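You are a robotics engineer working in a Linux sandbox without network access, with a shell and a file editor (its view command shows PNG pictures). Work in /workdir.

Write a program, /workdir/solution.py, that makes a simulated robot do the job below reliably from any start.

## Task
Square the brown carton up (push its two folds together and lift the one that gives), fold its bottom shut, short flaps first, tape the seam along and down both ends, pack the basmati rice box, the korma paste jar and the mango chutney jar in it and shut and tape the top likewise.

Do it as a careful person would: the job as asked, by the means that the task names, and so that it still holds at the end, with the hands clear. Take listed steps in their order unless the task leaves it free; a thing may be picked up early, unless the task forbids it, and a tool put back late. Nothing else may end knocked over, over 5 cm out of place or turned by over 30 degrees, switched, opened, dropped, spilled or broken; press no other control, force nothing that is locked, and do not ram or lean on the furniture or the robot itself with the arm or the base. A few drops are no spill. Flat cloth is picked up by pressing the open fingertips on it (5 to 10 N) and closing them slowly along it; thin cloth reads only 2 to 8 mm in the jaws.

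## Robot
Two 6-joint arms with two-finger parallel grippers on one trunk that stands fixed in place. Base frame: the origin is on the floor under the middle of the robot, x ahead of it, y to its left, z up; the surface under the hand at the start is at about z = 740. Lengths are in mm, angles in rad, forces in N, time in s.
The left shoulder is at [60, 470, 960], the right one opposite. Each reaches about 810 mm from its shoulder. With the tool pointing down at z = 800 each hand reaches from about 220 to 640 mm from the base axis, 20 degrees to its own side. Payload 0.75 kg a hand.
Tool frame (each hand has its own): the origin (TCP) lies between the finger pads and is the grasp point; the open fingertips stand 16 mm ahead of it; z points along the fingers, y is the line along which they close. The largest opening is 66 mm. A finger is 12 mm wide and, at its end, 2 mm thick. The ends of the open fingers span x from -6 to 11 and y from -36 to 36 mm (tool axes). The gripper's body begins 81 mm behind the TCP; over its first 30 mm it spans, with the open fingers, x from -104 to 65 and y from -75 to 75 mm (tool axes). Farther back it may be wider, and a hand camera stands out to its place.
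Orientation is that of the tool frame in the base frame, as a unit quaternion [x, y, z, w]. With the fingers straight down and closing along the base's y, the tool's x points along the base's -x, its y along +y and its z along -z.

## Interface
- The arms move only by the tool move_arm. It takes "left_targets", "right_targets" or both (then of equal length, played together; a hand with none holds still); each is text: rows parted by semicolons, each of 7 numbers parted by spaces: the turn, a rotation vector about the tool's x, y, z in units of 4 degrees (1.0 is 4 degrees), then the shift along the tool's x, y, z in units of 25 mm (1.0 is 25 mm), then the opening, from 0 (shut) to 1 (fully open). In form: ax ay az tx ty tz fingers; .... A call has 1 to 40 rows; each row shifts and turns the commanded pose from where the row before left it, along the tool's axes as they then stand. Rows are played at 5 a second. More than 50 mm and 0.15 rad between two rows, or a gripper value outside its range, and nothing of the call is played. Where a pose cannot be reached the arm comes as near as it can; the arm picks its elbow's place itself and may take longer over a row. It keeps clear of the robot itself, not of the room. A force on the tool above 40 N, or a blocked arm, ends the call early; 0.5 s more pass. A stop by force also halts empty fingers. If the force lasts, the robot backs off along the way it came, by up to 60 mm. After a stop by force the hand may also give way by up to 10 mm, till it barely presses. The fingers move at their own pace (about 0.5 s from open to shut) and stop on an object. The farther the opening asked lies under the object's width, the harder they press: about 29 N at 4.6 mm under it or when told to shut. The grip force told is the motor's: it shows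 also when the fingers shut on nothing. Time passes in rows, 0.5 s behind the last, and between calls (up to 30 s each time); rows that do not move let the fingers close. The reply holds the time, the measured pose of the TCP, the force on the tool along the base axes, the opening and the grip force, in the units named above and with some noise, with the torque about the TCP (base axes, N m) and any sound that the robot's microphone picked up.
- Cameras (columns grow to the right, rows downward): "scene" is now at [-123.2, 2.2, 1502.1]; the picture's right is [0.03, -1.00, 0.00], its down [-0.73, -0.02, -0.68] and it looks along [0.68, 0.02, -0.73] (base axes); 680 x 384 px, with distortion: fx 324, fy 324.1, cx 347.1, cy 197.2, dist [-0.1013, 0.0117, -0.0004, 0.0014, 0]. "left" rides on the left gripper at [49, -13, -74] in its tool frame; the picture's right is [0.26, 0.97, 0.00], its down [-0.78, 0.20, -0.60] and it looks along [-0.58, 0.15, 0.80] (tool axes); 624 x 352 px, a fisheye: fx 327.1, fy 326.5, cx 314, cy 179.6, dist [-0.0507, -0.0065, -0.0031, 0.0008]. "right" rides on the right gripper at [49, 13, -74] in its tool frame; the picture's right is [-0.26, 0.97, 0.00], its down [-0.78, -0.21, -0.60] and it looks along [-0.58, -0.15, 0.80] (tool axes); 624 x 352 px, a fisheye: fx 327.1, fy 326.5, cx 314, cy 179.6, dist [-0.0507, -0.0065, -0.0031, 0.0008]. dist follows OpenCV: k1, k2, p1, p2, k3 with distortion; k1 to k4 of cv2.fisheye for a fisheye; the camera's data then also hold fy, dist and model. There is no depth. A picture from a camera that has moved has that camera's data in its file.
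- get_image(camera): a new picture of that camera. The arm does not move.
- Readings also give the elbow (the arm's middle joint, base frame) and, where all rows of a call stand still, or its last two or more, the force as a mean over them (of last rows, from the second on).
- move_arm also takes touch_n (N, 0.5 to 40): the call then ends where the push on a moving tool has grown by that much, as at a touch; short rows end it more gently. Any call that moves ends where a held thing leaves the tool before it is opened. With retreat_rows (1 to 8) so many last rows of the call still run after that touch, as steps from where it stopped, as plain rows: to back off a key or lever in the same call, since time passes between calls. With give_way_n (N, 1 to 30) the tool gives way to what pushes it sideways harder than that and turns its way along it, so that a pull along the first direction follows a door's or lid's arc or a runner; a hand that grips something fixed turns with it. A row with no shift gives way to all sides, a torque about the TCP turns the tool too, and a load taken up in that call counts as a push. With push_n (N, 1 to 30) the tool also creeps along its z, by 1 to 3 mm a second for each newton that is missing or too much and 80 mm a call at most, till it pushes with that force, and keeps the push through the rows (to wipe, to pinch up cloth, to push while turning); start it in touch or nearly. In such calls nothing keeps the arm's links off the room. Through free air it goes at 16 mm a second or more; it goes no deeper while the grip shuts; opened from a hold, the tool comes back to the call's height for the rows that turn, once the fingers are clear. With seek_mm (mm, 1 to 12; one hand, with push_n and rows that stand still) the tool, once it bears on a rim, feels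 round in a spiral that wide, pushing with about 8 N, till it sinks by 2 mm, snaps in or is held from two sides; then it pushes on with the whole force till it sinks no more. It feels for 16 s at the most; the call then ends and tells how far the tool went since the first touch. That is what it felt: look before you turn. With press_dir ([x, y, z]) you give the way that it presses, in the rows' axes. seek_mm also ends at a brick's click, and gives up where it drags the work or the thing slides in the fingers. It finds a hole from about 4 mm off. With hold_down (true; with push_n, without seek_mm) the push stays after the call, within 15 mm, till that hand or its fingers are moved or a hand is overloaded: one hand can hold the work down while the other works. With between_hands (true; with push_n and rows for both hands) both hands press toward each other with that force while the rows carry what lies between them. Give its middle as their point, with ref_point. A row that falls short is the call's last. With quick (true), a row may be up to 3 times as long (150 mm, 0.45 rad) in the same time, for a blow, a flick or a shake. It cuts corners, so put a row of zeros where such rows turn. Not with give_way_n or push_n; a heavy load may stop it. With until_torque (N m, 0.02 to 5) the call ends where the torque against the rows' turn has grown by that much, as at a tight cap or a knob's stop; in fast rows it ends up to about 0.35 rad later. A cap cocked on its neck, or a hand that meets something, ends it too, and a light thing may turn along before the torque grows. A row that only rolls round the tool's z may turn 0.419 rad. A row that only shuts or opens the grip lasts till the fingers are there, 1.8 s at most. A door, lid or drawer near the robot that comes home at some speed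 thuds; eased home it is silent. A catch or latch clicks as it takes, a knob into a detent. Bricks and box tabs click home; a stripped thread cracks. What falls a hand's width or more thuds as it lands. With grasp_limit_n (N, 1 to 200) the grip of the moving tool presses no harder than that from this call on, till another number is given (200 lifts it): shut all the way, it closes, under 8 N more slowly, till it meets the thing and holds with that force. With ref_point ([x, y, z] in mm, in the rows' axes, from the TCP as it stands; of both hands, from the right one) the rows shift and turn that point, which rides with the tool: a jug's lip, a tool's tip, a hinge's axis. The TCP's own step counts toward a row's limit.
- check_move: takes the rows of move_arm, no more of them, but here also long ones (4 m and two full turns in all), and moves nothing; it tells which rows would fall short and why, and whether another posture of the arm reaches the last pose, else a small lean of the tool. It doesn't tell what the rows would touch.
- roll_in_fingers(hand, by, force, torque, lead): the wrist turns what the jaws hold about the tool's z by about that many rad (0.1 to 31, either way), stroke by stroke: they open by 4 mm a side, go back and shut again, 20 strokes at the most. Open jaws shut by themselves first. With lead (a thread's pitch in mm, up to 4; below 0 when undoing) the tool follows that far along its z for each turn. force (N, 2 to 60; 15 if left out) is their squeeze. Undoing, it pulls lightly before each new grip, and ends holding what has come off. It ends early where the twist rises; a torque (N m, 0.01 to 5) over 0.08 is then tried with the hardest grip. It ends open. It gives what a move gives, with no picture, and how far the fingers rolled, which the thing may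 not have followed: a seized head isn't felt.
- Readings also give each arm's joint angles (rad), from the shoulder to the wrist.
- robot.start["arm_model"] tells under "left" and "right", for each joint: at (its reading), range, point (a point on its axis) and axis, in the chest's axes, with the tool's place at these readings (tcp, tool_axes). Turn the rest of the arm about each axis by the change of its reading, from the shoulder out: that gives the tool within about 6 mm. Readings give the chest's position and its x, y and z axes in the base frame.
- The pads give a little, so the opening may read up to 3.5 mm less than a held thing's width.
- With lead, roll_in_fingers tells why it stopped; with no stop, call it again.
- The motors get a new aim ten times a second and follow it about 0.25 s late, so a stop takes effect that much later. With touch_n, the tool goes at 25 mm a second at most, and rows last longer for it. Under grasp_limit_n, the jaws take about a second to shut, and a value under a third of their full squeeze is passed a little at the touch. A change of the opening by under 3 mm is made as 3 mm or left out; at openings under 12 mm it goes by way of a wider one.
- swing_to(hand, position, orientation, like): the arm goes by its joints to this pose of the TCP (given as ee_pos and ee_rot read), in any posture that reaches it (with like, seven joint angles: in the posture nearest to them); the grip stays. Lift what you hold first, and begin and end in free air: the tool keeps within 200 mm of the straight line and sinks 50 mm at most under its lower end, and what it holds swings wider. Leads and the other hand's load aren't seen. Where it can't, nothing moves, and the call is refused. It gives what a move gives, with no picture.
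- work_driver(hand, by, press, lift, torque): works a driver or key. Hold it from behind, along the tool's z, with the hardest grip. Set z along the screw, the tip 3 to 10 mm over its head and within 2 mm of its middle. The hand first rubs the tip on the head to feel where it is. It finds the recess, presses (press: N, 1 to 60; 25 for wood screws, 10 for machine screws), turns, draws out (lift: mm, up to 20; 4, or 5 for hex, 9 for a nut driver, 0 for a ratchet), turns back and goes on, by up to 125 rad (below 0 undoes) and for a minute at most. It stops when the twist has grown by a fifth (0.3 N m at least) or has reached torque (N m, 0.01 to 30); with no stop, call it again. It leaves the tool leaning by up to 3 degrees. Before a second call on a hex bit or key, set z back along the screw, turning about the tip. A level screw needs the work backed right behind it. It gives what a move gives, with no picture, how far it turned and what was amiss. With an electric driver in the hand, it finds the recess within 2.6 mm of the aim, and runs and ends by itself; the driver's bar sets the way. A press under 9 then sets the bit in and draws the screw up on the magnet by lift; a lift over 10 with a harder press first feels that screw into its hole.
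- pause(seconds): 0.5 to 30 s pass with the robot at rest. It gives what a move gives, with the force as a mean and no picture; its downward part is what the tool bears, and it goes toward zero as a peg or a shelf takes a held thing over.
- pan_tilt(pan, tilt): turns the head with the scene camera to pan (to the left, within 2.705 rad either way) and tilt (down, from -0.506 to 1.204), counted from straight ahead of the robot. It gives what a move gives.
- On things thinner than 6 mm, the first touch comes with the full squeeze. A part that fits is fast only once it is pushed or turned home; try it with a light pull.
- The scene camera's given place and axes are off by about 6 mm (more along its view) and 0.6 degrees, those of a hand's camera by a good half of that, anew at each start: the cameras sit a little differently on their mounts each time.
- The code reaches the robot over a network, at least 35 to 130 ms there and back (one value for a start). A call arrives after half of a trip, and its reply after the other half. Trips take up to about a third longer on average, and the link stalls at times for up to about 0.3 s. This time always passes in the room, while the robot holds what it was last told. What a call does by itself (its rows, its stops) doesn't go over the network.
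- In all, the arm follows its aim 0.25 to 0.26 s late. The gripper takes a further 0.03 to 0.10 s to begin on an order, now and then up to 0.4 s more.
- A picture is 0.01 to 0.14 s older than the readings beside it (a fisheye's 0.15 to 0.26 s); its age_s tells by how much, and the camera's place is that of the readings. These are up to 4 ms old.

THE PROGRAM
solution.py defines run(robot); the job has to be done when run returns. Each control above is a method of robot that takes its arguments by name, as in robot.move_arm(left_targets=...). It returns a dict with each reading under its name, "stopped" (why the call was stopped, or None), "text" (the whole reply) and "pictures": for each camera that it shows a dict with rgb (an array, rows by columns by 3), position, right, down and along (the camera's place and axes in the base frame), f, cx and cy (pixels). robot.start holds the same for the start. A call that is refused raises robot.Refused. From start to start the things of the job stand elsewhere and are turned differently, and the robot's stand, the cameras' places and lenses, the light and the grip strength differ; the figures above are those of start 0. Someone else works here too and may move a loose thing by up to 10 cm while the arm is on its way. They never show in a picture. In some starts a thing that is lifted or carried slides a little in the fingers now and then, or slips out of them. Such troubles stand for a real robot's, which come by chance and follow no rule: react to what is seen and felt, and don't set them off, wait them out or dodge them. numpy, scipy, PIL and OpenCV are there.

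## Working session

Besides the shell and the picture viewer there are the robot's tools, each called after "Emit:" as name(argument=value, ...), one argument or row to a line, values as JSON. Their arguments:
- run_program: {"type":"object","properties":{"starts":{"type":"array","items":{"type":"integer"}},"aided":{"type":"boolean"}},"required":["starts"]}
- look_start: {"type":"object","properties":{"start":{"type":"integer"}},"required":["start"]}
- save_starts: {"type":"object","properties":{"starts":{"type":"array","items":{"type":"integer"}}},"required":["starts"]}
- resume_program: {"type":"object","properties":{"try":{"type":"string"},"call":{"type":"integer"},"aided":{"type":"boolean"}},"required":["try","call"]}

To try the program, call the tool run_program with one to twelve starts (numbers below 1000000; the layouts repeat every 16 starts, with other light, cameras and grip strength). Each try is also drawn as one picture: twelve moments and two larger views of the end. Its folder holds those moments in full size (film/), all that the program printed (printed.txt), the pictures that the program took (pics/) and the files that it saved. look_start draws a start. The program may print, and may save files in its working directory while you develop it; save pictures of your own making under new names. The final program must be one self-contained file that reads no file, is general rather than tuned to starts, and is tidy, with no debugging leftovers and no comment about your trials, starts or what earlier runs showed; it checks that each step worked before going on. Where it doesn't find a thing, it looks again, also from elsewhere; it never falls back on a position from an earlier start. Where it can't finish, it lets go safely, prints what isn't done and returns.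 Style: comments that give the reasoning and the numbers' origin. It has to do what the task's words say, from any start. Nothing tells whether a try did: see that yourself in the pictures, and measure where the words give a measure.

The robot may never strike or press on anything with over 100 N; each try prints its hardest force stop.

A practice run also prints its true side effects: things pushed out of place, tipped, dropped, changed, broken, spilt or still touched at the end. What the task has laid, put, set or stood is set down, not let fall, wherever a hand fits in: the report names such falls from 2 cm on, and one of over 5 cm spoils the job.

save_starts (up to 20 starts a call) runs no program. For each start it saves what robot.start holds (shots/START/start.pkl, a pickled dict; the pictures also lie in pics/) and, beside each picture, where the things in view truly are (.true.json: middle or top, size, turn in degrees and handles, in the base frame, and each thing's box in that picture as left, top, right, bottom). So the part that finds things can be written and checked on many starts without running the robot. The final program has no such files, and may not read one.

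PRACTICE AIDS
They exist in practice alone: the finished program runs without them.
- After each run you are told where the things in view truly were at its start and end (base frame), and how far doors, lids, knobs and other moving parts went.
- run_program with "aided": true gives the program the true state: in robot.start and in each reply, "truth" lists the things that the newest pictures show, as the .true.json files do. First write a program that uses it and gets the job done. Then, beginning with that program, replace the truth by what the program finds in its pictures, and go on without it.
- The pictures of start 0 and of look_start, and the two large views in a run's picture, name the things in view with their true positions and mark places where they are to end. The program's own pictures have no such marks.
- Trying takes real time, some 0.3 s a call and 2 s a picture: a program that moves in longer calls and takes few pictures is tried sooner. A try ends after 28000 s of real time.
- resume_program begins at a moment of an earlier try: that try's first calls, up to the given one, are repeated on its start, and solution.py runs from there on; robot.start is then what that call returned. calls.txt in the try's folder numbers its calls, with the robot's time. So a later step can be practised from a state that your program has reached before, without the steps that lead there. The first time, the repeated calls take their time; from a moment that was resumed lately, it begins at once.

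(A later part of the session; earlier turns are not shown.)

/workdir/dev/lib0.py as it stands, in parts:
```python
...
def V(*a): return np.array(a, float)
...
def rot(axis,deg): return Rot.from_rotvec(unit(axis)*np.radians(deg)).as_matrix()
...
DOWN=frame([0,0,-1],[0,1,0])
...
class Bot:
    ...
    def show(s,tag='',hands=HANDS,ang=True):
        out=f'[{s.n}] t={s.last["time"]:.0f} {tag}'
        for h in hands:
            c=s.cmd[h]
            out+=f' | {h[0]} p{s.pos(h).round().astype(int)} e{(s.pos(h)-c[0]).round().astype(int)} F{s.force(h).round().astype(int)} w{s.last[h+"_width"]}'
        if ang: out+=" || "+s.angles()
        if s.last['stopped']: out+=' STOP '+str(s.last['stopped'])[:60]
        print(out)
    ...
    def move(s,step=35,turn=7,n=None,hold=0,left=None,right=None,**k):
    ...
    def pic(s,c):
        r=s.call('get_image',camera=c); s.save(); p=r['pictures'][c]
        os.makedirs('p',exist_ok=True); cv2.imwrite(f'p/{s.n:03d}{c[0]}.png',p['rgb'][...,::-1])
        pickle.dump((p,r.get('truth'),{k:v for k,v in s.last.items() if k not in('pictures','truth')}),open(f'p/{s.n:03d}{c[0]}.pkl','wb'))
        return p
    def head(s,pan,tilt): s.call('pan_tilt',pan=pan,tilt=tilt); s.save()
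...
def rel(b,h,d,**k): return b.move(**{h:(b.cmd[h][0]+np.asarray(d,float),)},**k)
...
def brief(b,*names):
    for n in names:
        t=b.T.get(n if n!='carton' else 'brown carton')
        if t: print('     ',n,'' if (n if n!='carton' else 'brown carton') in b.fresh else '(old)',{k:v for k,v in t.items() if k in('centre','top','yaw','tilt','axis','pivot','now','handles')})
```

View /workdir/work/m.png

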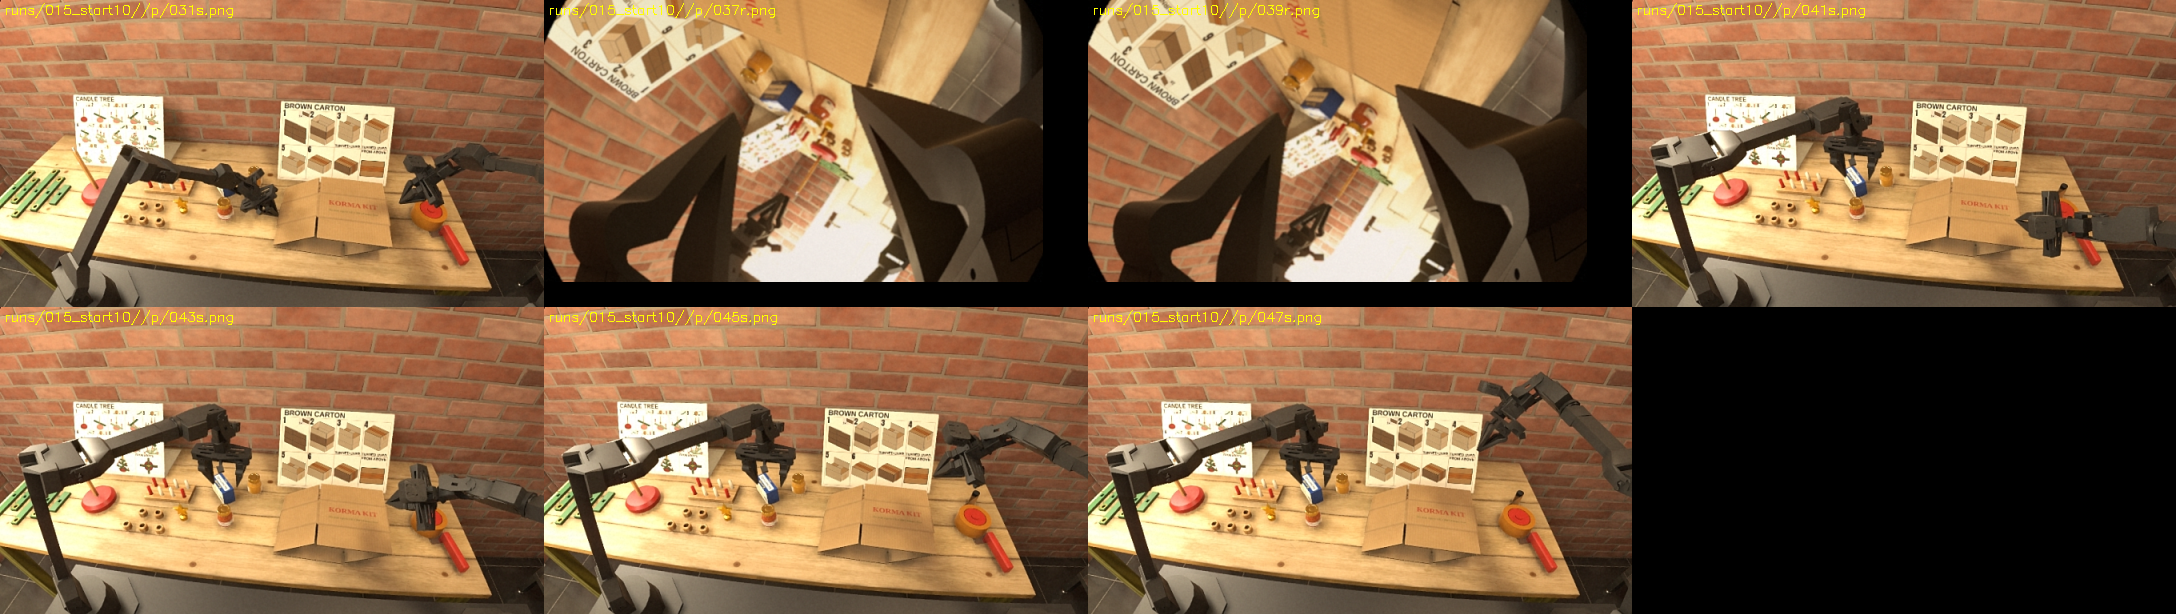

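```bash
cd /workdir; ls; ls dev runs; cat mk; cat last; cat dev/lib0.py
```

```text
__pycache__
dev
last
mk
pics
runs
shots
solution.py
start0
work
dev:
e.py
geo.py
lib.py
lib0.py

runs:
002_start0
003_start0
004_start0
005_start0
006_start10
007_start10
008_start10
009_start10
010_start10
011_start10
012_start10
013_start10
014_start10
015_start10
#!/bin/bash
# mk exp.py [run call]
cd /workdir
if [ -n "$2" ]; then r=$(basename $(ls -d runs/$2* | head -1)); echo "RESUME=('$r',$3)" > solution.py; else echo "RESUME=None" > solution.py; fi
cat ${LIB:-dev/lib0.py dev/geo.py} $1 >> solution.py
cat >> solution.py <<'EOT'
_run=run
def run(robot):
    import sys,traceback
    old=sys.stdout; sys.stdout=open('log.txt','w',buffering=1)
    try: _run(robot)
    except Exception: traceback.print_exc(file=sys.stdout)
    sys.stdout=old
EOT
python3 -m py_compile solution.py
#!/bin/bash
# last [cols scale]: log of the newest run, and a sheet of its pictures
cd /workdir; d=$(ls -dt runs/*/ | head -1); echo $d; cat $d/log.txt
ls $d/p/*.png >/dev/null 2>&1 && python3 work/mont.py work/m.png ${1:-3} ${2:-1} $d/p/*.png
import numpy as np, os, json, pickle, cv2, re
from scipy.spatial.transform import Rotation as Rot
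np.set_printoptions(precision=1, suppress=True, linewidth=200)
def V(*a): return np.array(a, float)
def unit(v): v=np.asarray(v,float); return v/np.linalg.norm(v)
def rot(axis,deg): return Rot.from_rotvec(unit(axis)*np.radians(deg)).as_matrix()
def frame(z,y):
    z=unit(z); y=np.asarray(y,float); y=unit(y-z*(y@z)); return np.column_stack([np.cross(y,z),y,z])
X,Y,Z=np.eye(3)
DOWN=frame([0,0,-1],[0,1,0])
HANDS=('left','right')
class Bot:
    def __init__(s,robot):
        s.r=robot; s.last=robot.start; s.n=0; s.mem={}
        if RESUME: s.__dict__.update(pickle.load(open(f'/workdir/runs/{RESUME[0]}/state/{RESUME[1]}.pkl','rb')))
        else: s.cmd={h:[s.pos(h),s.ori(h),min(1,s.last[h+'_width']/66)] for h in HANDS}
        s.T={}; s.upd(robot.start)
    def upd(s,r):
        for t in r.get('truth',[]): s.T[t['name'].replace('brown carton ','')]=t
        s.fresh=[t['name'].replace('brown carton ','') for t in r.get('truth',[])]
    def pos(s,h): return np.array(s.last[h+'_ee_pos'])
    def ori(s,h): return Rot.from_quat(s.last[h+'_ee_rot']).as_matrix()
    def force(s,h): return np.array(s.last.get(h+"_mean force",s.last[h+"_contact_force"]))
    def call(s,name,**k):
        r=getattr(s.r,name)(**k); s.n+=1; s.upd(r)
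        if 'left_ee_pos' in r: s.last=r
        for l in r['text'].split('\n'):
            if not l.startswith(('time','left_','right_','chest','head pan','taken','stops so far','stopped in','left joints allow','right joints allow')): print('    >>',l[:300])
        return r
    def save(s):
        os.makedirs('state',exist_ok=True)
        pickle.dump({'cmd':s.cmd,'n':s.n,'mem':s.mem,'last':{k:v for k,v in s.last.items() if k!='pictures'}},open(f'state/{s.n}.pkl','wb'))
    def angles(s):
        return " ".join("".join(w[0] for w in k.split())+f"={s.T[k]["now"]:.0f}" for k in sorted(s.fresh) if "now" in s.T[k] and abs(s.T[k]["now"])>0.5 and k!="back wall")
    def show(s,tag='',hands=HANDS,ang=True):
        out=f'[{s.n}] t={s.last["time"]:.0f} {tag}'
        for h in hands:
            c=s.cmd[h]
            out+=f' | {h[0]} p{s.pos(h).round().astype(int)} e{(s.pos(h)-c[0]).round().astype(int)} F{s.force(h).round().astype(int)} w{s.last[h+"_width"]}'
        if ang: out+=" || "+s.angles()
        if s.last['stopped']: out+=' STOP '+str(s.last['stopped'])[:60]
        print(out)
    def rows(s,h,poses):
        p,R,g=s.cmd[h]; out=[]
        for q,Q,gg in poses:
            a=np.degrees(Rot.from_matrix(R.T@Q).as_rotvec())/4; t=R.T@(q-p)/25
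            out.append(' '.join(f'{x:.4f}' for x in(*a,*t,gg))); p,R=q,Q
        return ';'.join(out)
    def play(s,plans,**k):
        n=len(next(iter(plans.values())))
        for i in range(0,n,40):
            r=s.call('move_arm',**{h+'_targets':s.rows(h,p[i:i+40]) for h,p in plans.items()},**k)
            st=r['stopped']
            for h,p in plans.items():
                p=[s.cmd[h]]+p[i:i+40]
                if not st: s.cmd[h]=list(p[-1]); continue
                m=re.search(r'row (\d+)',st); j=min(int(m.group(1)),len(p)-1) if m else len(p)-1
                if 'measured one' in st: s.cmd[h]=[s.pos(h),s.ori(h),p[j][2]]
                else:
                    d=p[j][0]-p[j-1][0]; d=d/max(1e-9,np.linalg.norm(d))
                    s.cmd[h]=[p[j][0]+d*((s.pos(h)-p[j][0])@d),p[j][1],p[j][2]]
            if st: break
            s.save()
        s.save(); return r
    def move(s,step=35,turn=7,n=None,hold=0,left=None,right=None,**k):
        goals={h:g for h,g in(('left',left),('right',right)) if g is not None}; N=1
        for h,g in goals.items():
            g=[c if x is None else x for x,c in zip(list(g)+[None]*3,s.cmd[h])]; g[0]=np.asarray(g[0],float); goals[h]=g
            N=max(N,np.linalg.norm(g[0]-s.cmd[h][0])/step,np.degrees(Rot.from_matrix(s.cmd[h][1].T@g[1]).magnitude())/turn)
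        N=n or int(np.ceil(N)); plans={}
        for h,g in goals.items():
            p,R,_=s.cmd[h]; w=Rot.from_matrix(R.T@g[1]).as_rotvec()
            plans[h]=[(p+(g[0]-p)*t,R@Rot.from_rotvec(w*t).as_matrix(),g[2]) for t in np.r_[np.arange(1,N+1)/N,np.ones(hold)]]
        return s.play(plans,**k)
    def pic(s,c):
        r=s.call('get_image',camera=c); s.save(); p=r['pictures'][c]
        os.makedirs('p',exist_ok=True); cv2.imwrite(f'p/{s.n:03d}{c[0]}.png',p['rgb'][...,::-1])
        pickle.dump((p,r.get('truth'),{k:v for k,v in s.last.items() if k not in('pictures','truth')}),open(f'p/{s.n:03d}{c[0]}.pkl','wb'))
        return p
    def head(s,pan,tilt): s.call('pan_tilt',pan=pan,tilt=tilt); s.save()
def tcp(tip,R): return tip-16*R[:,2]
def touch(b,h,d,n=7,step=4):
    r=b.move(**{h:(b.cmd[h][0]+np.asarray(d,float),)},step=step,touch_n=n); return bool(r['stopped'])
def rel(b,h,d,**k): return b.move(**{h:(b.cmd[h][0]+np.asarray(d,float),)},**k)
def sync(b,h,p=None,R=None):
    p=b.pos(h) if p is None else p; R=b.ori(h) if R is None else R
    b.call('swing_to',hand=h,position=[float(x) for x in p],orientation=[float(x) for x in Rot.from_matrix(R).as_quat()],like=list(b.last[h+'_joint angles']))
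    b.cmd[h][:2]=[np.array(p,float),R]; b.save()
def brief(b,*names):
    for n in names:
        t=b.T.get(n if n!='carton' else 'brown carton')
        if t: print('     ',n,'' if (n if n!='carton' else 'brown carton') in b.fresh else '(old)',{k:v for k,v in t.items() if k in('centre','top','yaw','tilt','axis','pivot','now','handles')})
```

```bash
cd /workdir; cat dev/geo.py; cat dev/e.py; cat shots/10/*.true.json | head -150
```

```text
class Cam:
    def __init__(s,p):
        s.p=np.array(p['position'],float); R=np.column_stack([p['right'],p['down'],p['along']]); u,_,vt=np.linalg.svd(R); s.R=u@vt
        s.f=V(p['f'],p['fy']); s.c=V(p['cx'],p['cy']); s.k=np.array(p['dist']); s.fish=p['model']=='fisheye'; s.rgb=p.get('rgb')
    def proj(s,P):
        q=(np.asarray(P,float)-s.p)@s.R; x,y,z=q[...,0],q[...,1],q[...,2]; k=s.k
        if s.fish:
            r=np.hypot(x,y)+1e-9; t=np.arctan2(r,z); d=t*(1+k[0]*t**2+k[1]*t**4+k[2]*t**6+k[3]*t**8)/r; u,v=x*d,y*d
        else:
            x,y=x/z,y/z; r=x*x+y*y; d=1+k[0]*r+k[1]*r*r+k[4]*r**3
            u=x*d+2*k[2]*x*y+k[3]*(r+2*x*x); v=y*d+k[2]*(r+2*y*y)+2*k[3]*x*y
        return np.stack([u,v],-1)*s.f+s.c
    def ray(s,uv):
        uv=np.asarray(uv,float); K=np.array([[s.f[0],0,s.c[0]],[0,s.f[1],s.c[1]],[0,0,1]]); a=uv.reshape(-1,1,2)
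        n=(cv2.fisheye.undistortPoints(a,K,s.k) if s.fish else cv2.undistortPoints(a,K,s.k)).reshape(uv.shape)
        d=np.concatenate([n,np.ones(n.shape[:-1]+(1,))],-1)@s.R.T; return d/np.linalg.norm(d,axis=-1,keepdims=True)
    def at(s,uv,z):
        d=s.ray(uv); return s.p+d*((z-s.p[2])/d[...,2:])
UP,FORE,HAND=305.9,300.0,199.7
def ik(h,p,R,flip=False):
    """returns waist, shoulder, elbow, roll, pitch, twist (deg) + elbow pos; None if out of reach"""
    S=V(60,470 if h=='left' else -470,960); W=p-HAND*R[:,2]; d=W-S; r=np.hypot(*d[:2]); L=np.linalg.norm(d)
    if L>UP+FORE-3: return None
    az=np.arctan2(d[1],d[0]); e=V(np.cos(az),np.sin(az),0); side=np.cross(Z,e)
    a=np.arctan2(d[2],r)+np.arccos((UP**2+L*L-FORE**2)/(2*UP*L)); E=S+UP*(e*np.cos(a)+Z*np.sin(a)); f=(W-E)/FORE
    sh=np.pi/2-a-np.arctan2(60,300); el=np.pi/2-np.arctan2(f[2],f@e)-sh
    up=np.cross(f,side); z=R[:,2]; pitch=np.arccos(np.clip(f@z,-1,1)); roll=np.arctan2(z@side,-(z@up))
    if flip: pitch=-pitch; roll=roll-np.pi*np.sign(roll)
    ax=side*np.cos(roll)+up*np.sin(roll); tw=np.arctan2(np.cross(ax,R[:,1])@z,ax@R[:,1])
    return np.degrees([az,sh,el,roll,pitch,tw]),E
def run(robot):
    b=Bot(robot); T=b.T; b.pic('scene')
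    Rz=rot(Z,T['inside']['yaw']+90); u=Rz@Y; w=Rz@X
    f=T['back bottom flap']; piv=np.array(f['pivot']); G=piv-65*w-40*u
    b.move(left=(b.cmd['left'][0]+30*u+50*Z,)); b.move(left=([400,200,1000],DOWN,1))
    def ori(g,psi=40):
        a=np.cos(np.radians(g))*w-np.sin(np.radians(g))*Z; n=np.cross(u,a)
        return frame(np.cos(np.radians(psi))*a+np.sin(np.radians(psi))*u,n)
    R=ori(30); print(R,ik('right',G,R),ik('right',G,R@rot(Z,180)))
    b.move(right=([380,-300,980],))
    b.move(right=(G-40*w+100*Z,R,0.7),turn=6); b.show()
    b.move(right=(G-40*w+8*Z,),hold=2); b.show(); b.pic('right')
    b.move(right=(G+8*Z,),step=10,hold=2); b.show(); b.pic('right')
    b.move(right=(None,None,0),hold=4); b.show(); b.pic('scene'); brief(b,'inside','back bottom flap')
    G=b.cmd['right'][0]
    for p,dz,dx in ((40,70,10),(60,140,30),(90,200,70)):
        b.move(right=(G+dz*Z+dx*w,ori(p)),step=15,turn=4,hold=1); b.show(f'p{p}',['right']); b.pic('scene'); brief(b,'inside','back bottom flap')cat: 'shots/10/*.true.json': No such file or directory
```

```bash
cd /workdir; find shots/10; python3 - <<'E'
import json,glob
for f in glob.glob('shots/10/**/*scene*.true.json',recursive=True):
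    d=json.load(open(f))
    for t in (d if isinstance(d,list) else d.get('things',d)): print(t)
E
```

```text
shots/10
shots/10/start.pkl
shots/10/pics
shots/10/pics/000_scene.png
shots/10/pics/000_left.json
shots/10/pics/000_left.png
shots/10/pics/000_scene.json
shots/10/pics/000_scene.true.json
shots/10/pics/000_right.true.json
shots/10/pics/000_right.png
shots/10/pics/000_left.true.json
shots/10/pics/000_right.json
{'name': 'brown carton', 'centre': [445.0, -55.0, 742.0], 'size': [220.0, 101.0, 4.0], 'yaw': -90.0, 'tilt': 0, 'foot_top_z': [740.0, 743.0]}
{'name': 'basmati rice box', 'centre': [572.0, 280.0, 773.0], 'size': [105.0, 46.0, 66.0], 'yaw': 40.0, 'tilt': 0, 'foot_top_z': [740.0, 806.0], 'box': [263, 207, 294, 246]}
{'name': 'brown carton inside', 'top': [400.0, -55.0, 818.0], 'size': [208.0, 138.0], 'yaw': -90.0}
{'name': 'korma paste jar', 'centre': [610.0, 165.0, 773.0], 'size': [54.0, 54.0, 66.0], 'yaw': 123.0, 'tilt': 0, 'foot_top_z': [740.0, 806.0], 'box': [309, 217, 328, 234]}
{'name': 'mango chutney jar', 'centre': [447.0, 241.0, 773.0], 'size': [54.0, 54.0, 66.0], 'yaw': -113.0, 'tilt': 0, 'foot_top_z': [740.0, 806.0], 'box': [271, 255, 292, 275]}
{'name': 'brown carton left bottom flap', 'centre': [360.0, -20.0, 748.0], 'handles': [[330.0, -44.0, 749.0]], 'moves': 'turns', 'axis': [0.0, -1.0, 0.03], 'pivot': [398.0, -20.0, 748.0], 'now': 0.0, 'shut_open': [90.0, 0.0], 'box': [345, 288, 405, 318]}
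{'name': 'brown carton front bottom flap', 'centre': [356.0, -55.0, 742.0], 'handles': [[326.0, -19.0, 742.0]], 'moves': 'turns', 'axis': [0.0, 1.0, 0.0], 'pivot': [394.0, -55.0, 742.0], 'now': 0.0, 'shut_open': [90.0, 0.0], 'box': [345, 294, 433, 323]}
{'name': 'lid', 'centre': [447.0, 241.0, 802.0], 'size': [46.0, 46.0, 14.0], 'yaw': -113.0, 'tilt': 0, 'foot_top_z': [795.0, 809.0], 'box': [271, 246, 288, 262]}
{'name': 'brown carton left wall', 'centre': [445.0, -20.0, 748.0], 'moves': 'turns', 'axis': [-1.0, 0.0, 0.0], 'pivot': [445.0, -95.0, 749.0], 'now': 2.0, 'shut_open': [90.0, 0.0], 'box': [347, 259, 405, 292]}
{'name': 'brown carton back bottom flap', 'centre': [356.0, -205.0, 751.0], 'handles': [[326.0, -240.0, 751.0]], 'moves': 'turns', 'axis': [0.0, -1.0, 0.0], 'pivot': [394.0, -205.0, 751.0], 'now': 0.0, 'shut_open': [90.0, 0.0], 'box': [405, 291, 496, 327]}
{'name': 'brown carton back wall', 'centre': [445.0, -205.0, 751.0], 'moves': 'turns', 'axis': [-1.0, 0.0, 0.0], 'pivot': [445.0, -315.0, 749.0], 'now': 178.0, 'shut_open': [90.0, 0.0], 'box': [404, 260, 492, 300]}
{'name': 'brown carton left top flap', 'centre': [530.0, -20.0, 748.0], 'handles': [[560.0, -20.0, 748.0]], 'moves': 'turns', 'axis': [0.0, 1.0, -0.03], 'pivot': [492.0, -20.0, 748.0], 'now': 0.0, 'shut_open': [90.0, 0.0], 'box': [352, 240, 403, 262]}
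{'name': 'brown carton front top flap', 'centre': [534.0, -55.0, 742.0], 'handles': [[564.0, -55.0, 742.0]], 'moves': 'turns', 'axis': [0.0, -1.0, 0.0], 'pivot': [496.0, -55.0, 742.0], 'now': 0.0, 'shut_open': [90.0, 0.0], 'box': [402, 243, 405, 262]}
{'name': 'gold star', 'centre': [445.0, 395.0, 777.0], 'size': [55.0, 27.0, 75.0], 'yaw': -90.0, 'tilt': 0, 'foot_top_z': [740.0, 815.0], 'box': [216, 246, 236, 268]}
{'name': 'brown carton back top flap', 'centre': [534.0, -205.0, 751.0], 'handles': [[564.0, -205.0, 751.0]], 'moves': 'turns', 'axis': [0.0, 1.0, 0.0], 'pivot': [496.0, -205.0, 751.0], 'now': 0.0, 'shut_open': [90.0, 0.0], 'box': [404, 240, 483, 268]}
{'name': 'wooden bead', 'centre': [380.0, 456.0, 752.0], 'size': [30.0, 30.0, 25.0], 'yaw': 90.0, 'tilt': 0, 'foot_top_z': [740.0, 765.0], 'box': [193, 271, 206, 285]}
```

View /workdir/start0/pics/000_scene.png

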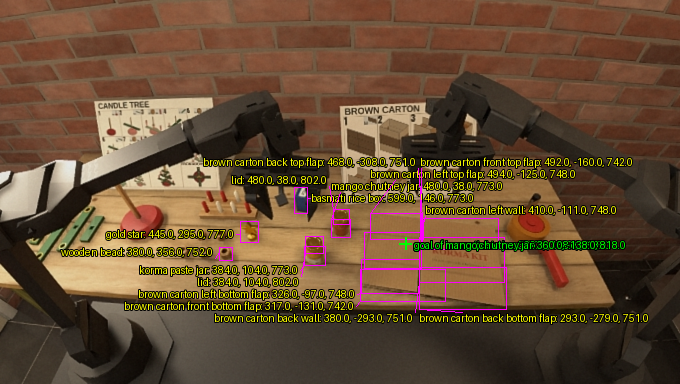

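```bash
cd /workdir; cat > dev/e.py <<'E'
def run(robot):
    b=Bot(robot); T=b.T; b.head(-0.6,0.95); b.pic('scene')
    print([k for k in T if 'tape' in k or 'gun' in k]); 
    for k in T:
        if 'tape' in k or 'gun' in k or 'roll' in k: print(T[k])
    g=T['tape gun']; Rz=rot(Z,g['yaw']); H=np.array(g['handles'][0]); C=np.array(g['centre'])
    b.move(right=(C+V(0,0,200),Rz@DOWN,1),hold=1); b.show(); b.pic('right')
    b.move(right=(C+Rz@V(130,0,120),Rz@DOWN,1),hold=1); b.show(); b.pic('right')
    b.move(right=(C+Rz@V(110,80,100),Rz@rot(Z,-90)@DOWN,1),hold=1); b.show(); b.pic('right')
    b.move(right=(C+Rz@V(110,-80,100),Rz@rot(Z,90)@DOWN,1),hold=1); b.show(); b.pic('right')
    b.move(right=(H+V(0,0,120),Rz@DOWN,1),hold=1); b.show(); b.pic('right')
    for k in T:
        if 'tape' in k or 'gun' in k or 'roll' in k: print(T[k])
E
./mk dev/e.py
```

```text
(no output)
```

Emit:
run_program(
  starts=[10],
  aided=true,
)

```text
start 10: the program ran to its end; ended at 2 s after 2 calls; force stops 0; side effects: none; picture: runs/016_start10/film.png
truly, at the start (base frame, mm): brown carton middle [445.0, -55.0, 742.0], turned -90.0 degrees; basmati rice box middle [572.0, 280.0, 773.0], turned 40.0 degrees; brown carton inside top [400.0, -55.0, 818.0], turned -90.0 degrees; korma paste jar middle [610.0, 165.0, 773.0], turned 123.0 degrees; mango chutney jar middle [447.0, 241.0, 773.0], turned -113.0 degrees; brown carton left bottom flap middle [360.0, -20.0, 748.0], turned to 0.0 degrees (shut 90.0, open 0.0); brown carton front bottom flap middle [356.0, -55.0, 742.0], turned to 0.0 degrees (shut 90.0, open 0.0); lid middle [447.0, 241.0, 802.0], turned -113.0 degrees; brown carton left wall middle [445.0, -20.0, 748.0], turned to 2.0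 degrees (shut 90.0, open 0.0); brown carton back bottom flap middle [356.0, -205.0, 751.0], turned to 0.0 degrees (shut 90.0, open 0.0); brown carton back wall middle [445.0, -205.0, 751.0], turned to 178.0 degrees (shut 90.0, open 0.0); brown carton left top flap middle [530.0, -20.0, 748.0], turned to 0.0 degrees (shut 90.0, open 0.0); brown carton front top flap middle [534.0, -55.0, 742.0], turned to 0.0 degrees (shut 90.0, open 0.0); gold star middle [445.0, 395.0, 777.0], turned -90.0 degrees; brown carton back top flap middle [534.0, -205.0, 751.0], turned to 0.0 degrees (shut 90.0, open 0.0); wooden bead middle [380.0, 456.0, 752.0], turned 90.0 degrees
truly, at the end (base frame, mm): brown carton middle [445.0, -55.0, 742.0], turned -90.0 degrees; basmati rice box middle [572.0, 280.0, 773.0], turned 40.0 degrees; brown carton inside top [400.0, -55.0, 818.0], turned -90.0 degrees; korma paste jar middle [610.0, 165.0, 773.0], turned 123.0 degrees; mango chutney jar middle [447.0, 241.0, 773.0], turned -113.0 degrees; brown carton left bottom flap middle [360.0, -20.0, 748.0], turned to 0.0 degrees (shut 90.0, open 0.0); brown carton front bottom flap middle [356.0, -55.0, 742.0], turned to 0.0 degrees (shut 90.0, open 0.0); lid middle [447.0, 241.0, 802.0], turned -113.0 degrees; brown carton left wall middle [445.0, -20.0, 748.0], turned to 2.0 degrees (shut 90.0, open 0.0); brown carton back bottom flap middle [356.0, -205.0, 751.0], turned to 0.0 degrees (shut 90.0, open 0.0); brown carton back wall middle [445.0, -205.0, 751.0], turned to 178.0 degrees (shut 90.0, open 0.0); brown carton left top flap middle [530.0, -20.0, 748.0], turned to 0.0 degrees (shut 90.0, open 0.0); brown carton front top flap middle [534.0, -55.0, 742.0], turned to 0.0 degrees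 (shut 90.0, open 0.0); gold star middle [445.0, 395.0, 777.0], turned -90.0 degrees; brown carton back top flap middle [534.0, -205.0, 751.0], turned to 0.0 degrees (shut 90.0, open 0.0); wooden bead middle [380.0, 456.0, 752.0], turned 90.0 degrees
truly, parts that move: brown carton left bottom flap turns from 90 (shut) to 0 (open) degrees: 0 at the start, 0 to 0 on the way, 0 at the end; brown carton front bottom flap turns from 90 (shut) to 0 (open) degrees: 0 at the start, 0 to 0 on the way, 0 at the end; brown carton left wall turns from 90 (shut) to 0 (open) degrees: 2 at the start, 2 to 2 on the way, 2 at the end; brown carton back bottom flap turns from 90 (shut) to 0 (open) degrees: 0 at the start, 0 to 0 on the way, 0 at the end; brown carton back wall turns from 90 (shut) to 0 (open) degrees: 178 at the start, 178 to 178 on the way, 178 at the end; brown carton left top flap turns from 90 (shut) to 0 (open) degrees: 0 at the start, 0 to 0 on the way, 0 at the end; brown carton front top flap turns from 90 (shut) to 0 (open) degrees: 0 at the start, 0 to 0 on the way, 0 at the end; brown carton back top flap turns from 90 (shut) to 0 (open) degrees: 0 at the start, 0 to 0 on the way, 0 at the end
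```

```bash
cd /workdir; ./last 2 1
```

```text
runs/016_start10/
[]
Traceback (most recent call last):
  File "solution.py", line 141, in run
    try: _run(robot)
         ~~~~^^^^^^^
  File "solution.py", line 129, in run
    g=T['tape gun']; Rz=rot(Z,g['yaw']); H=np.array(g['handles'][0]); C=np.array(g['centre'])
      ~^^^^^^^^^^^^
KeyError: 'tape gun'
```

View /workdir/work/m.png

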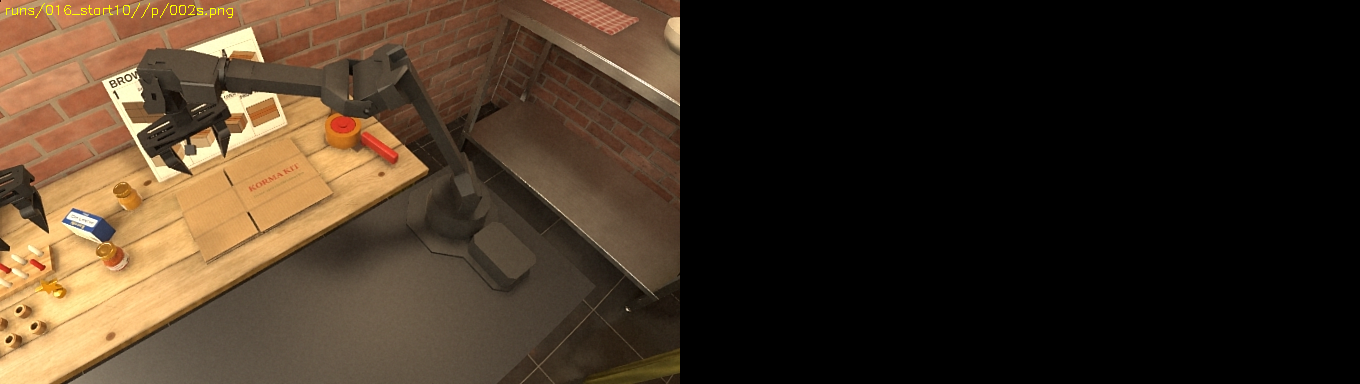

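```bash
cd /workdir; python3 - <<'E'
import json,glob,pickle
for s in range(16):
    st=pickle.load(open(f'shots/{s}/start.pkl','rb'))
    out={}
    for f in glob.glob(f'shots/{s}/pics/*.true.json'):
        d=json.load(open(f))
        for t in (d if isinstance(d,list) else d.get('things',d)):
            if 'gun' in t['name'] or 'tape' in t['name'] or t['name'] in('brown carton','basmati rice box','korma paste jar','mango chutney jar'): out[t['name']]=t
    print(s,' | '.join(f"{k[:7]} {v['centre'][:2]} {v['yaw']} {v.get('handles','')}" for k,v in sorted(out.items())))
E
grep -l -r "tape gun" runs/*/log.txt runs/*/printed.txt 2>/dev/null | head
```

```text
0 basmati [599.0, 146.0] 169.0  | korma p [384.0, 104.0] -155.0  | mango c [480.0, 38.0] 110.0 
1 basmati [548.0, 122.0] -7.0  | brown c [393.0, -140.0] -100.0  | korma p [419.0, 52.0] 98.0  | mango c [389.0, 158.0] 29.0 
2 basmati [400.0, 42.0] 103.0  | brown c [401.0, -248.0] -102.0  | korma p [312.0, 194.0] 125.0  | mango c [545.0, 93.0] -130.0 
3 basmati [561.0, 149.0] 129.0  | brown c [445.0, -55.0] -90.0  | korma p [395.0, 218.0] 142.0  | mango c [500.0, 273.0] -144.0 
4 basmati [576.0, 154.0] -12.0  | korma p [304.0, 58.0] 22.0  | mango c [403.0, 205.0] -109.0  | red tap [406.0, -518.0] 11.0 [[318.0, -553.0, 769.0]]
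5 basmati [664.0, 201.0] -175.0  | korma p [383.0, 107.0] -79.0  | mango c [548.0, 132.0] 138.0 
6 basmati [490.0, -28.0] -100.0  | korma p [604.0, 99.0] 142.0  | mango c [493.0, 167.0] 62.0 
7 basmati [560.0, 41.0] 42.0  | brown c [395.0, -205.0] -90.0  | korma p [353.0, 42.0] 1.0  | mango c [447.0, 156.0] -149.0 
8 basmati [599.0, 126.0] 9.0  | korma p [477.0, 81.0] 10.0  | mango c [314.0, 87.0] -32.0 
9 basmati [588.0, 188.0] -128.0  | korma p [471.0, 200.0] 116.0  | mango c [387.0, 139.0] -82.0 
10 basmati [572.0, 280.0] 40.0  | brown c [445.0, -55.0] -90.0  | korma p [610.0, 165.0] 123.0  | mango c [447.0, 241.0] -113.0 
11 basmati [507.0, 96.0] 36.0  | brown c [362.0, -162.0] -69.0  | korma p [386.0, 29.0] -58.0  | mango c [531.0, 242.0] -148.0 
12 basmati [308.0, 101.0] 82.0  | brown c [445.0, -205.0] -90.0  | korma p [505.0, 160.0] 32.0  | mango c [455.0, 0.0] -84.0 
13 basmati [524.0, 259.0] -13.0  | brown c [445.0, -55.0] -90.0  | korma p [334.0, 209.0] 10.0  | mango c [411.0, 149.0] 101.0 
14 basmati [484.0, 146.0] 132.0  | korma p [313.0, 103.0] 172.0  | mango c [619.0, 138.0] -79.0 
15 basmati [556.0, 176.0] -138.0  | brown c [437.0, -145.0] -89.0  | korma p [387.0, 24.0] 79.0  | mango c [299.0, 35.0] 11.0 
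runs/016_start10/log.txt
runs/002_start0/printed.txt
```

```bash
cd /workdir; cat > dev/e.py <<'E'
def run(robot):
    b=Bot(robot); T=b.T; 
    b.move(right=([420,-450,1000],DOWN,1),hold=1); b.pic('right')
    for k in T:
        if 'tape' in k or 'gun' in k or 'roll' in k: print(T[k])
    g=T['red tape gun']; Rz=rot(Z,g['yaw']); H=np.array(g['handles'][0]); C=np.array(g['centre'])
    b.move(right=(C+Rz@V(90,0,120),Rz@DOWN,1),hold=1); b.show(); b.pic('right')
    b.move(right=(C+Rz@V(110,30,80),Rz@rot(Z,-90)@DOWN,1),hold=1); b.show(); b.pic('right')
    b.move(right=(C+Rz@V(110,-30,80),Rz@rot(Z,90)@DOWN,1),hold=1); b.show(); b.pic('right')
    b.move(right=(H+V(0,0,120),Rz@DOWN,1),hold=1); b.show(); b.pic('right')
    b.move(right=(H+Rz@V(25,0,120),Rz@DOWN,1)); b.move(right=(H+Rz@V(25,0,0),Rz@DOWN,1),step=15,hold=1); b.show(); b.pic('right')
    b.move(right=(None,None,0),hold=4); b.show(); brief(b,'red tape gun')
    rel(b,'right',[0,0,100],step=15,hold=2); b.show(); b.head(-0.6,0.95); b.pic('scene'); b.pic('right'); brief(b,'red tape gun')
E
./mk dev/e.py
```

```text
(no output)
```

Emit:
run_program(
  starts=[10],
  aided=true,
)

```text
start 10: the program ran to its end; ended at 22 s after 18 calls; force stops 1, the hardest at 58 N; side effects: kit gun is still touched; picture: runs/017_start10/film.png
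truly, at the start (base frame, mm): brown carton middle [445.0, -55.0, 742.0], turned -90.0 degrees; basmati rice box middle [572.0, 280.0, 773.0], turned 40.0 degrees; brown carton inside top [400.0, -55.0, 818.0], turned -90.0 degrees; korma paste jar middle [610.0, 165.0, 773.0], turned 123.0 degrees; mango chutney jar middle [447.0, 241.0, 773.0], turned -113.0 degrees; brown carton left bottom flap middle [360.0, -20.0, 748.0], turned to 0.0 degrees (shut 90.0, open 0.0); brown carton front bottom flap middle [356.0, -55.0, 742.0], turned to 0.0 degrees (shut 90.0, open 0.0); lid middle [447.0, 241.0, 802.0], turned -113.0 degrees; brown carton left wall middle [445.0, -20.0, 748.0], turned to 2.0 degrees (shut 90.0, open 0.0); brown carton back bottom flap middle [356.0, -205.0, 751.0], turned to 0.0 degrees (shut 90.0, open 0.0); brown carton back wall middle [445.0, -205.0, 751.0], turned to 178.0 degrees (shut 90.0, open 0.0); brown carton left top flap middle [530.0, -20.0, 748.0], turned to 0.0 degrees (shut 90.0, open 0.0); brown carton front top flap middle [534.0, -55.0, 742.0], turned to 0.0 degrees (shut 90.0, open 0.0); gold star middle [445.0, 395.0, 777.0], turned -90.0 degrees; brown carton back top flap middle [534.0, -205.0, 751.0], turned to 0.0 degrees (shut 90.0, open 0.0); wooden bead middle [380.0, 456.0, 752.0], turned 90.0 degrees
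truly, at the end (base frame, mm): brown carton middle [445.0, -55.0, 742.0], turned -90.0 degrees; basmati rice box middle [572.0, 280.0, 773.0], turned 40.0 degrees; brown carton inside top [400.0, -55.0, 818.0], turned -90.0 degrees; korma paste jar middle [610.0, 165.0, 773.0], turned 123.0 degrees; mango chutney jar middle [447.0, 241.0, 773.0], turned -113.0 degrees; red tape gun middle [477.0, -536.0, 863.0], turned 64.0 degrees; brown carton right top flap middle [530.0, -240.0, 744.0], turned to -0.0 degrees (shut 90.0, open 0.0); brown carton right wall middle [445.0, -240.0, 744.0], turned to 2.0 degrees (shut 90.0, open 0.0); brown carton back top flap middle [534.0, -205.0, 751.0], turned to 0.0 degrees (shut 90.0, open 0.0); brown carton back wall middle [445.0, -205.0, 751.0], turned to 178.0 degrees (shut 90.0, open 0.0); lid middle [447.0, 241.0, 802.0], turned -113.0 degrees; brown carton back bottom flap middle [356.0, -205.0, 751.0], turned to 0.0 degrees (shut 90.0, open 0.0); gold star middle [445.0, 395.0, 777.0], turned -90.0 degrees; carton leaflet middle [732.0, -130.0, 873.0], turned -90.0 degrees; wooden bead middle [380.0, 456.0, 752.0], turned 90.0 degrees; lid middle [610.0, 165.0, 802.0], turned 123.0 degrees
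truly, parts that move: brown carton left bottom flap turns from 90 (shut) to 0 (open) degrees: 0 at the start, 0 to 0 on the way, 0 at the end; brown carton front bottom flap turns from 90 (shut) to 0 (open) degrees: 0 at the start, 0 to 0 on the way, 0 at the end; brown carton left wall turns from 90 (shut) to 0 (open) degrees: 2 at the start, 2 to 2 on the way, 2 at the end; brown carton back bottom flap turns from 90 (shut) to 0 (open) degrees: 0 at the start, 0 to 0 on the way, 0 at the end; brown carton back wall turns from 90 (shut) to 0 (open) degrees: 178 at the start, 178 to 178 on the way, 178 at the end; brown carton left top flap turns from 90 (shut) to 0 (open) degrees: 0 at the start, 0 to 0 on the way, 0 at the end; brown carton front top flap turns from 90 (shut) to 0 (open) degrees: 0 at the start, 0 to 0 on the way, 0 at the end; brown carton back top flap turns from 90 (shut) to 0 (open) degrees: 0 at the start, 0 to 0 on the way, 0 at the end
```

```bash
cd /workdir; ./last 3 1
```

```text
runs/017_start10/
{'name': 'red tape gun', 'centre': [454.0, -471.0, 769.0], 'size': [307.0, 125.0, 58.0], 'yaw': 10.0, 'tilt': 0, 'foot_top_z': [740.0, 798.0], 'handles': [[365.0, -504.0, 769.0]]}
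[3] t=5  | l p[ 331  255 1065] e[0 0 0] F[0 0 0] w65.9 | r p[ 538 -455  889] e[-5  1  0] F[-12   0   1] w65.9 || rw=2
[5] t=8  | l p[ 331  255 1065] e[0 0 0] F[ 1 -1 -1] w65.9 | r p[ 554 -422  848] e[-3  0 -1] F[-13  -2   1] w65.9 || rw=2
    >> right hand out of reach, approached as far as the arm can: row 15 (row 15: joint 6 at its end (1 is at the shoulder); short by 1.0 mm and 0.105 rad)
[7] t=12  | l p[ 331  255 1065] e[0 0 0] F[-1  0 -1] w65.9 | r p[ 560 -453  846] e[-8 28 -3] F[-14   0   0] w65.9 || rw=2
    >> right hand out of reach, approached as far as the arm can: row 1 (row 1: joint 6 at its end (1 is at the shoulder); short by 12.0 mm and 0.105 rad)
[9] t=13  | l p[ 331  255 1065] e[0 0 0] F[ 1  1 -1] w65.9 | r p[ 560 -457  847] e[195  47 -42] F[-8 -1  0] w65.9 || rw=2
[12] t=16  | l p[ 331  255 1065] e[0 0 0] F[-1  0  0] w65.9 | r p[ 544 -446  770] e[0 0 0] F[-1  0 -6] w65.9 || rw=2 STOP stopped in row 8 (right hand): the force on the tool passed 
[14] t=18  | l p[ 331  255 1065] e[0 0 0] F[0 0 0] w65.9 | r p[ 545 -444  773] e[1 2 3] F[ 1  0 -2] w2.9 || rw=2
      red tape gun  {'centre': [480.0, -535.0, 770.0], 'yaw': 64.0, 'tilt': 2, 'handles': [[455.0, -627.0, 769.0]]}
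[15] t=20  | l p[ 331  255 1065] e[0 0 0] F[0 0 0] w65.9 | r p[ 542 -444  865] e[-2  2 -5] F[  2   0 -11] w2.9 || rw=2
      red tape gun  {'centre': [477.0, -536.0, 863.0], 'yaw': 64.0, 'tilt': 2, 'handles': [[452.0, -628.0, 862.0]]}
```

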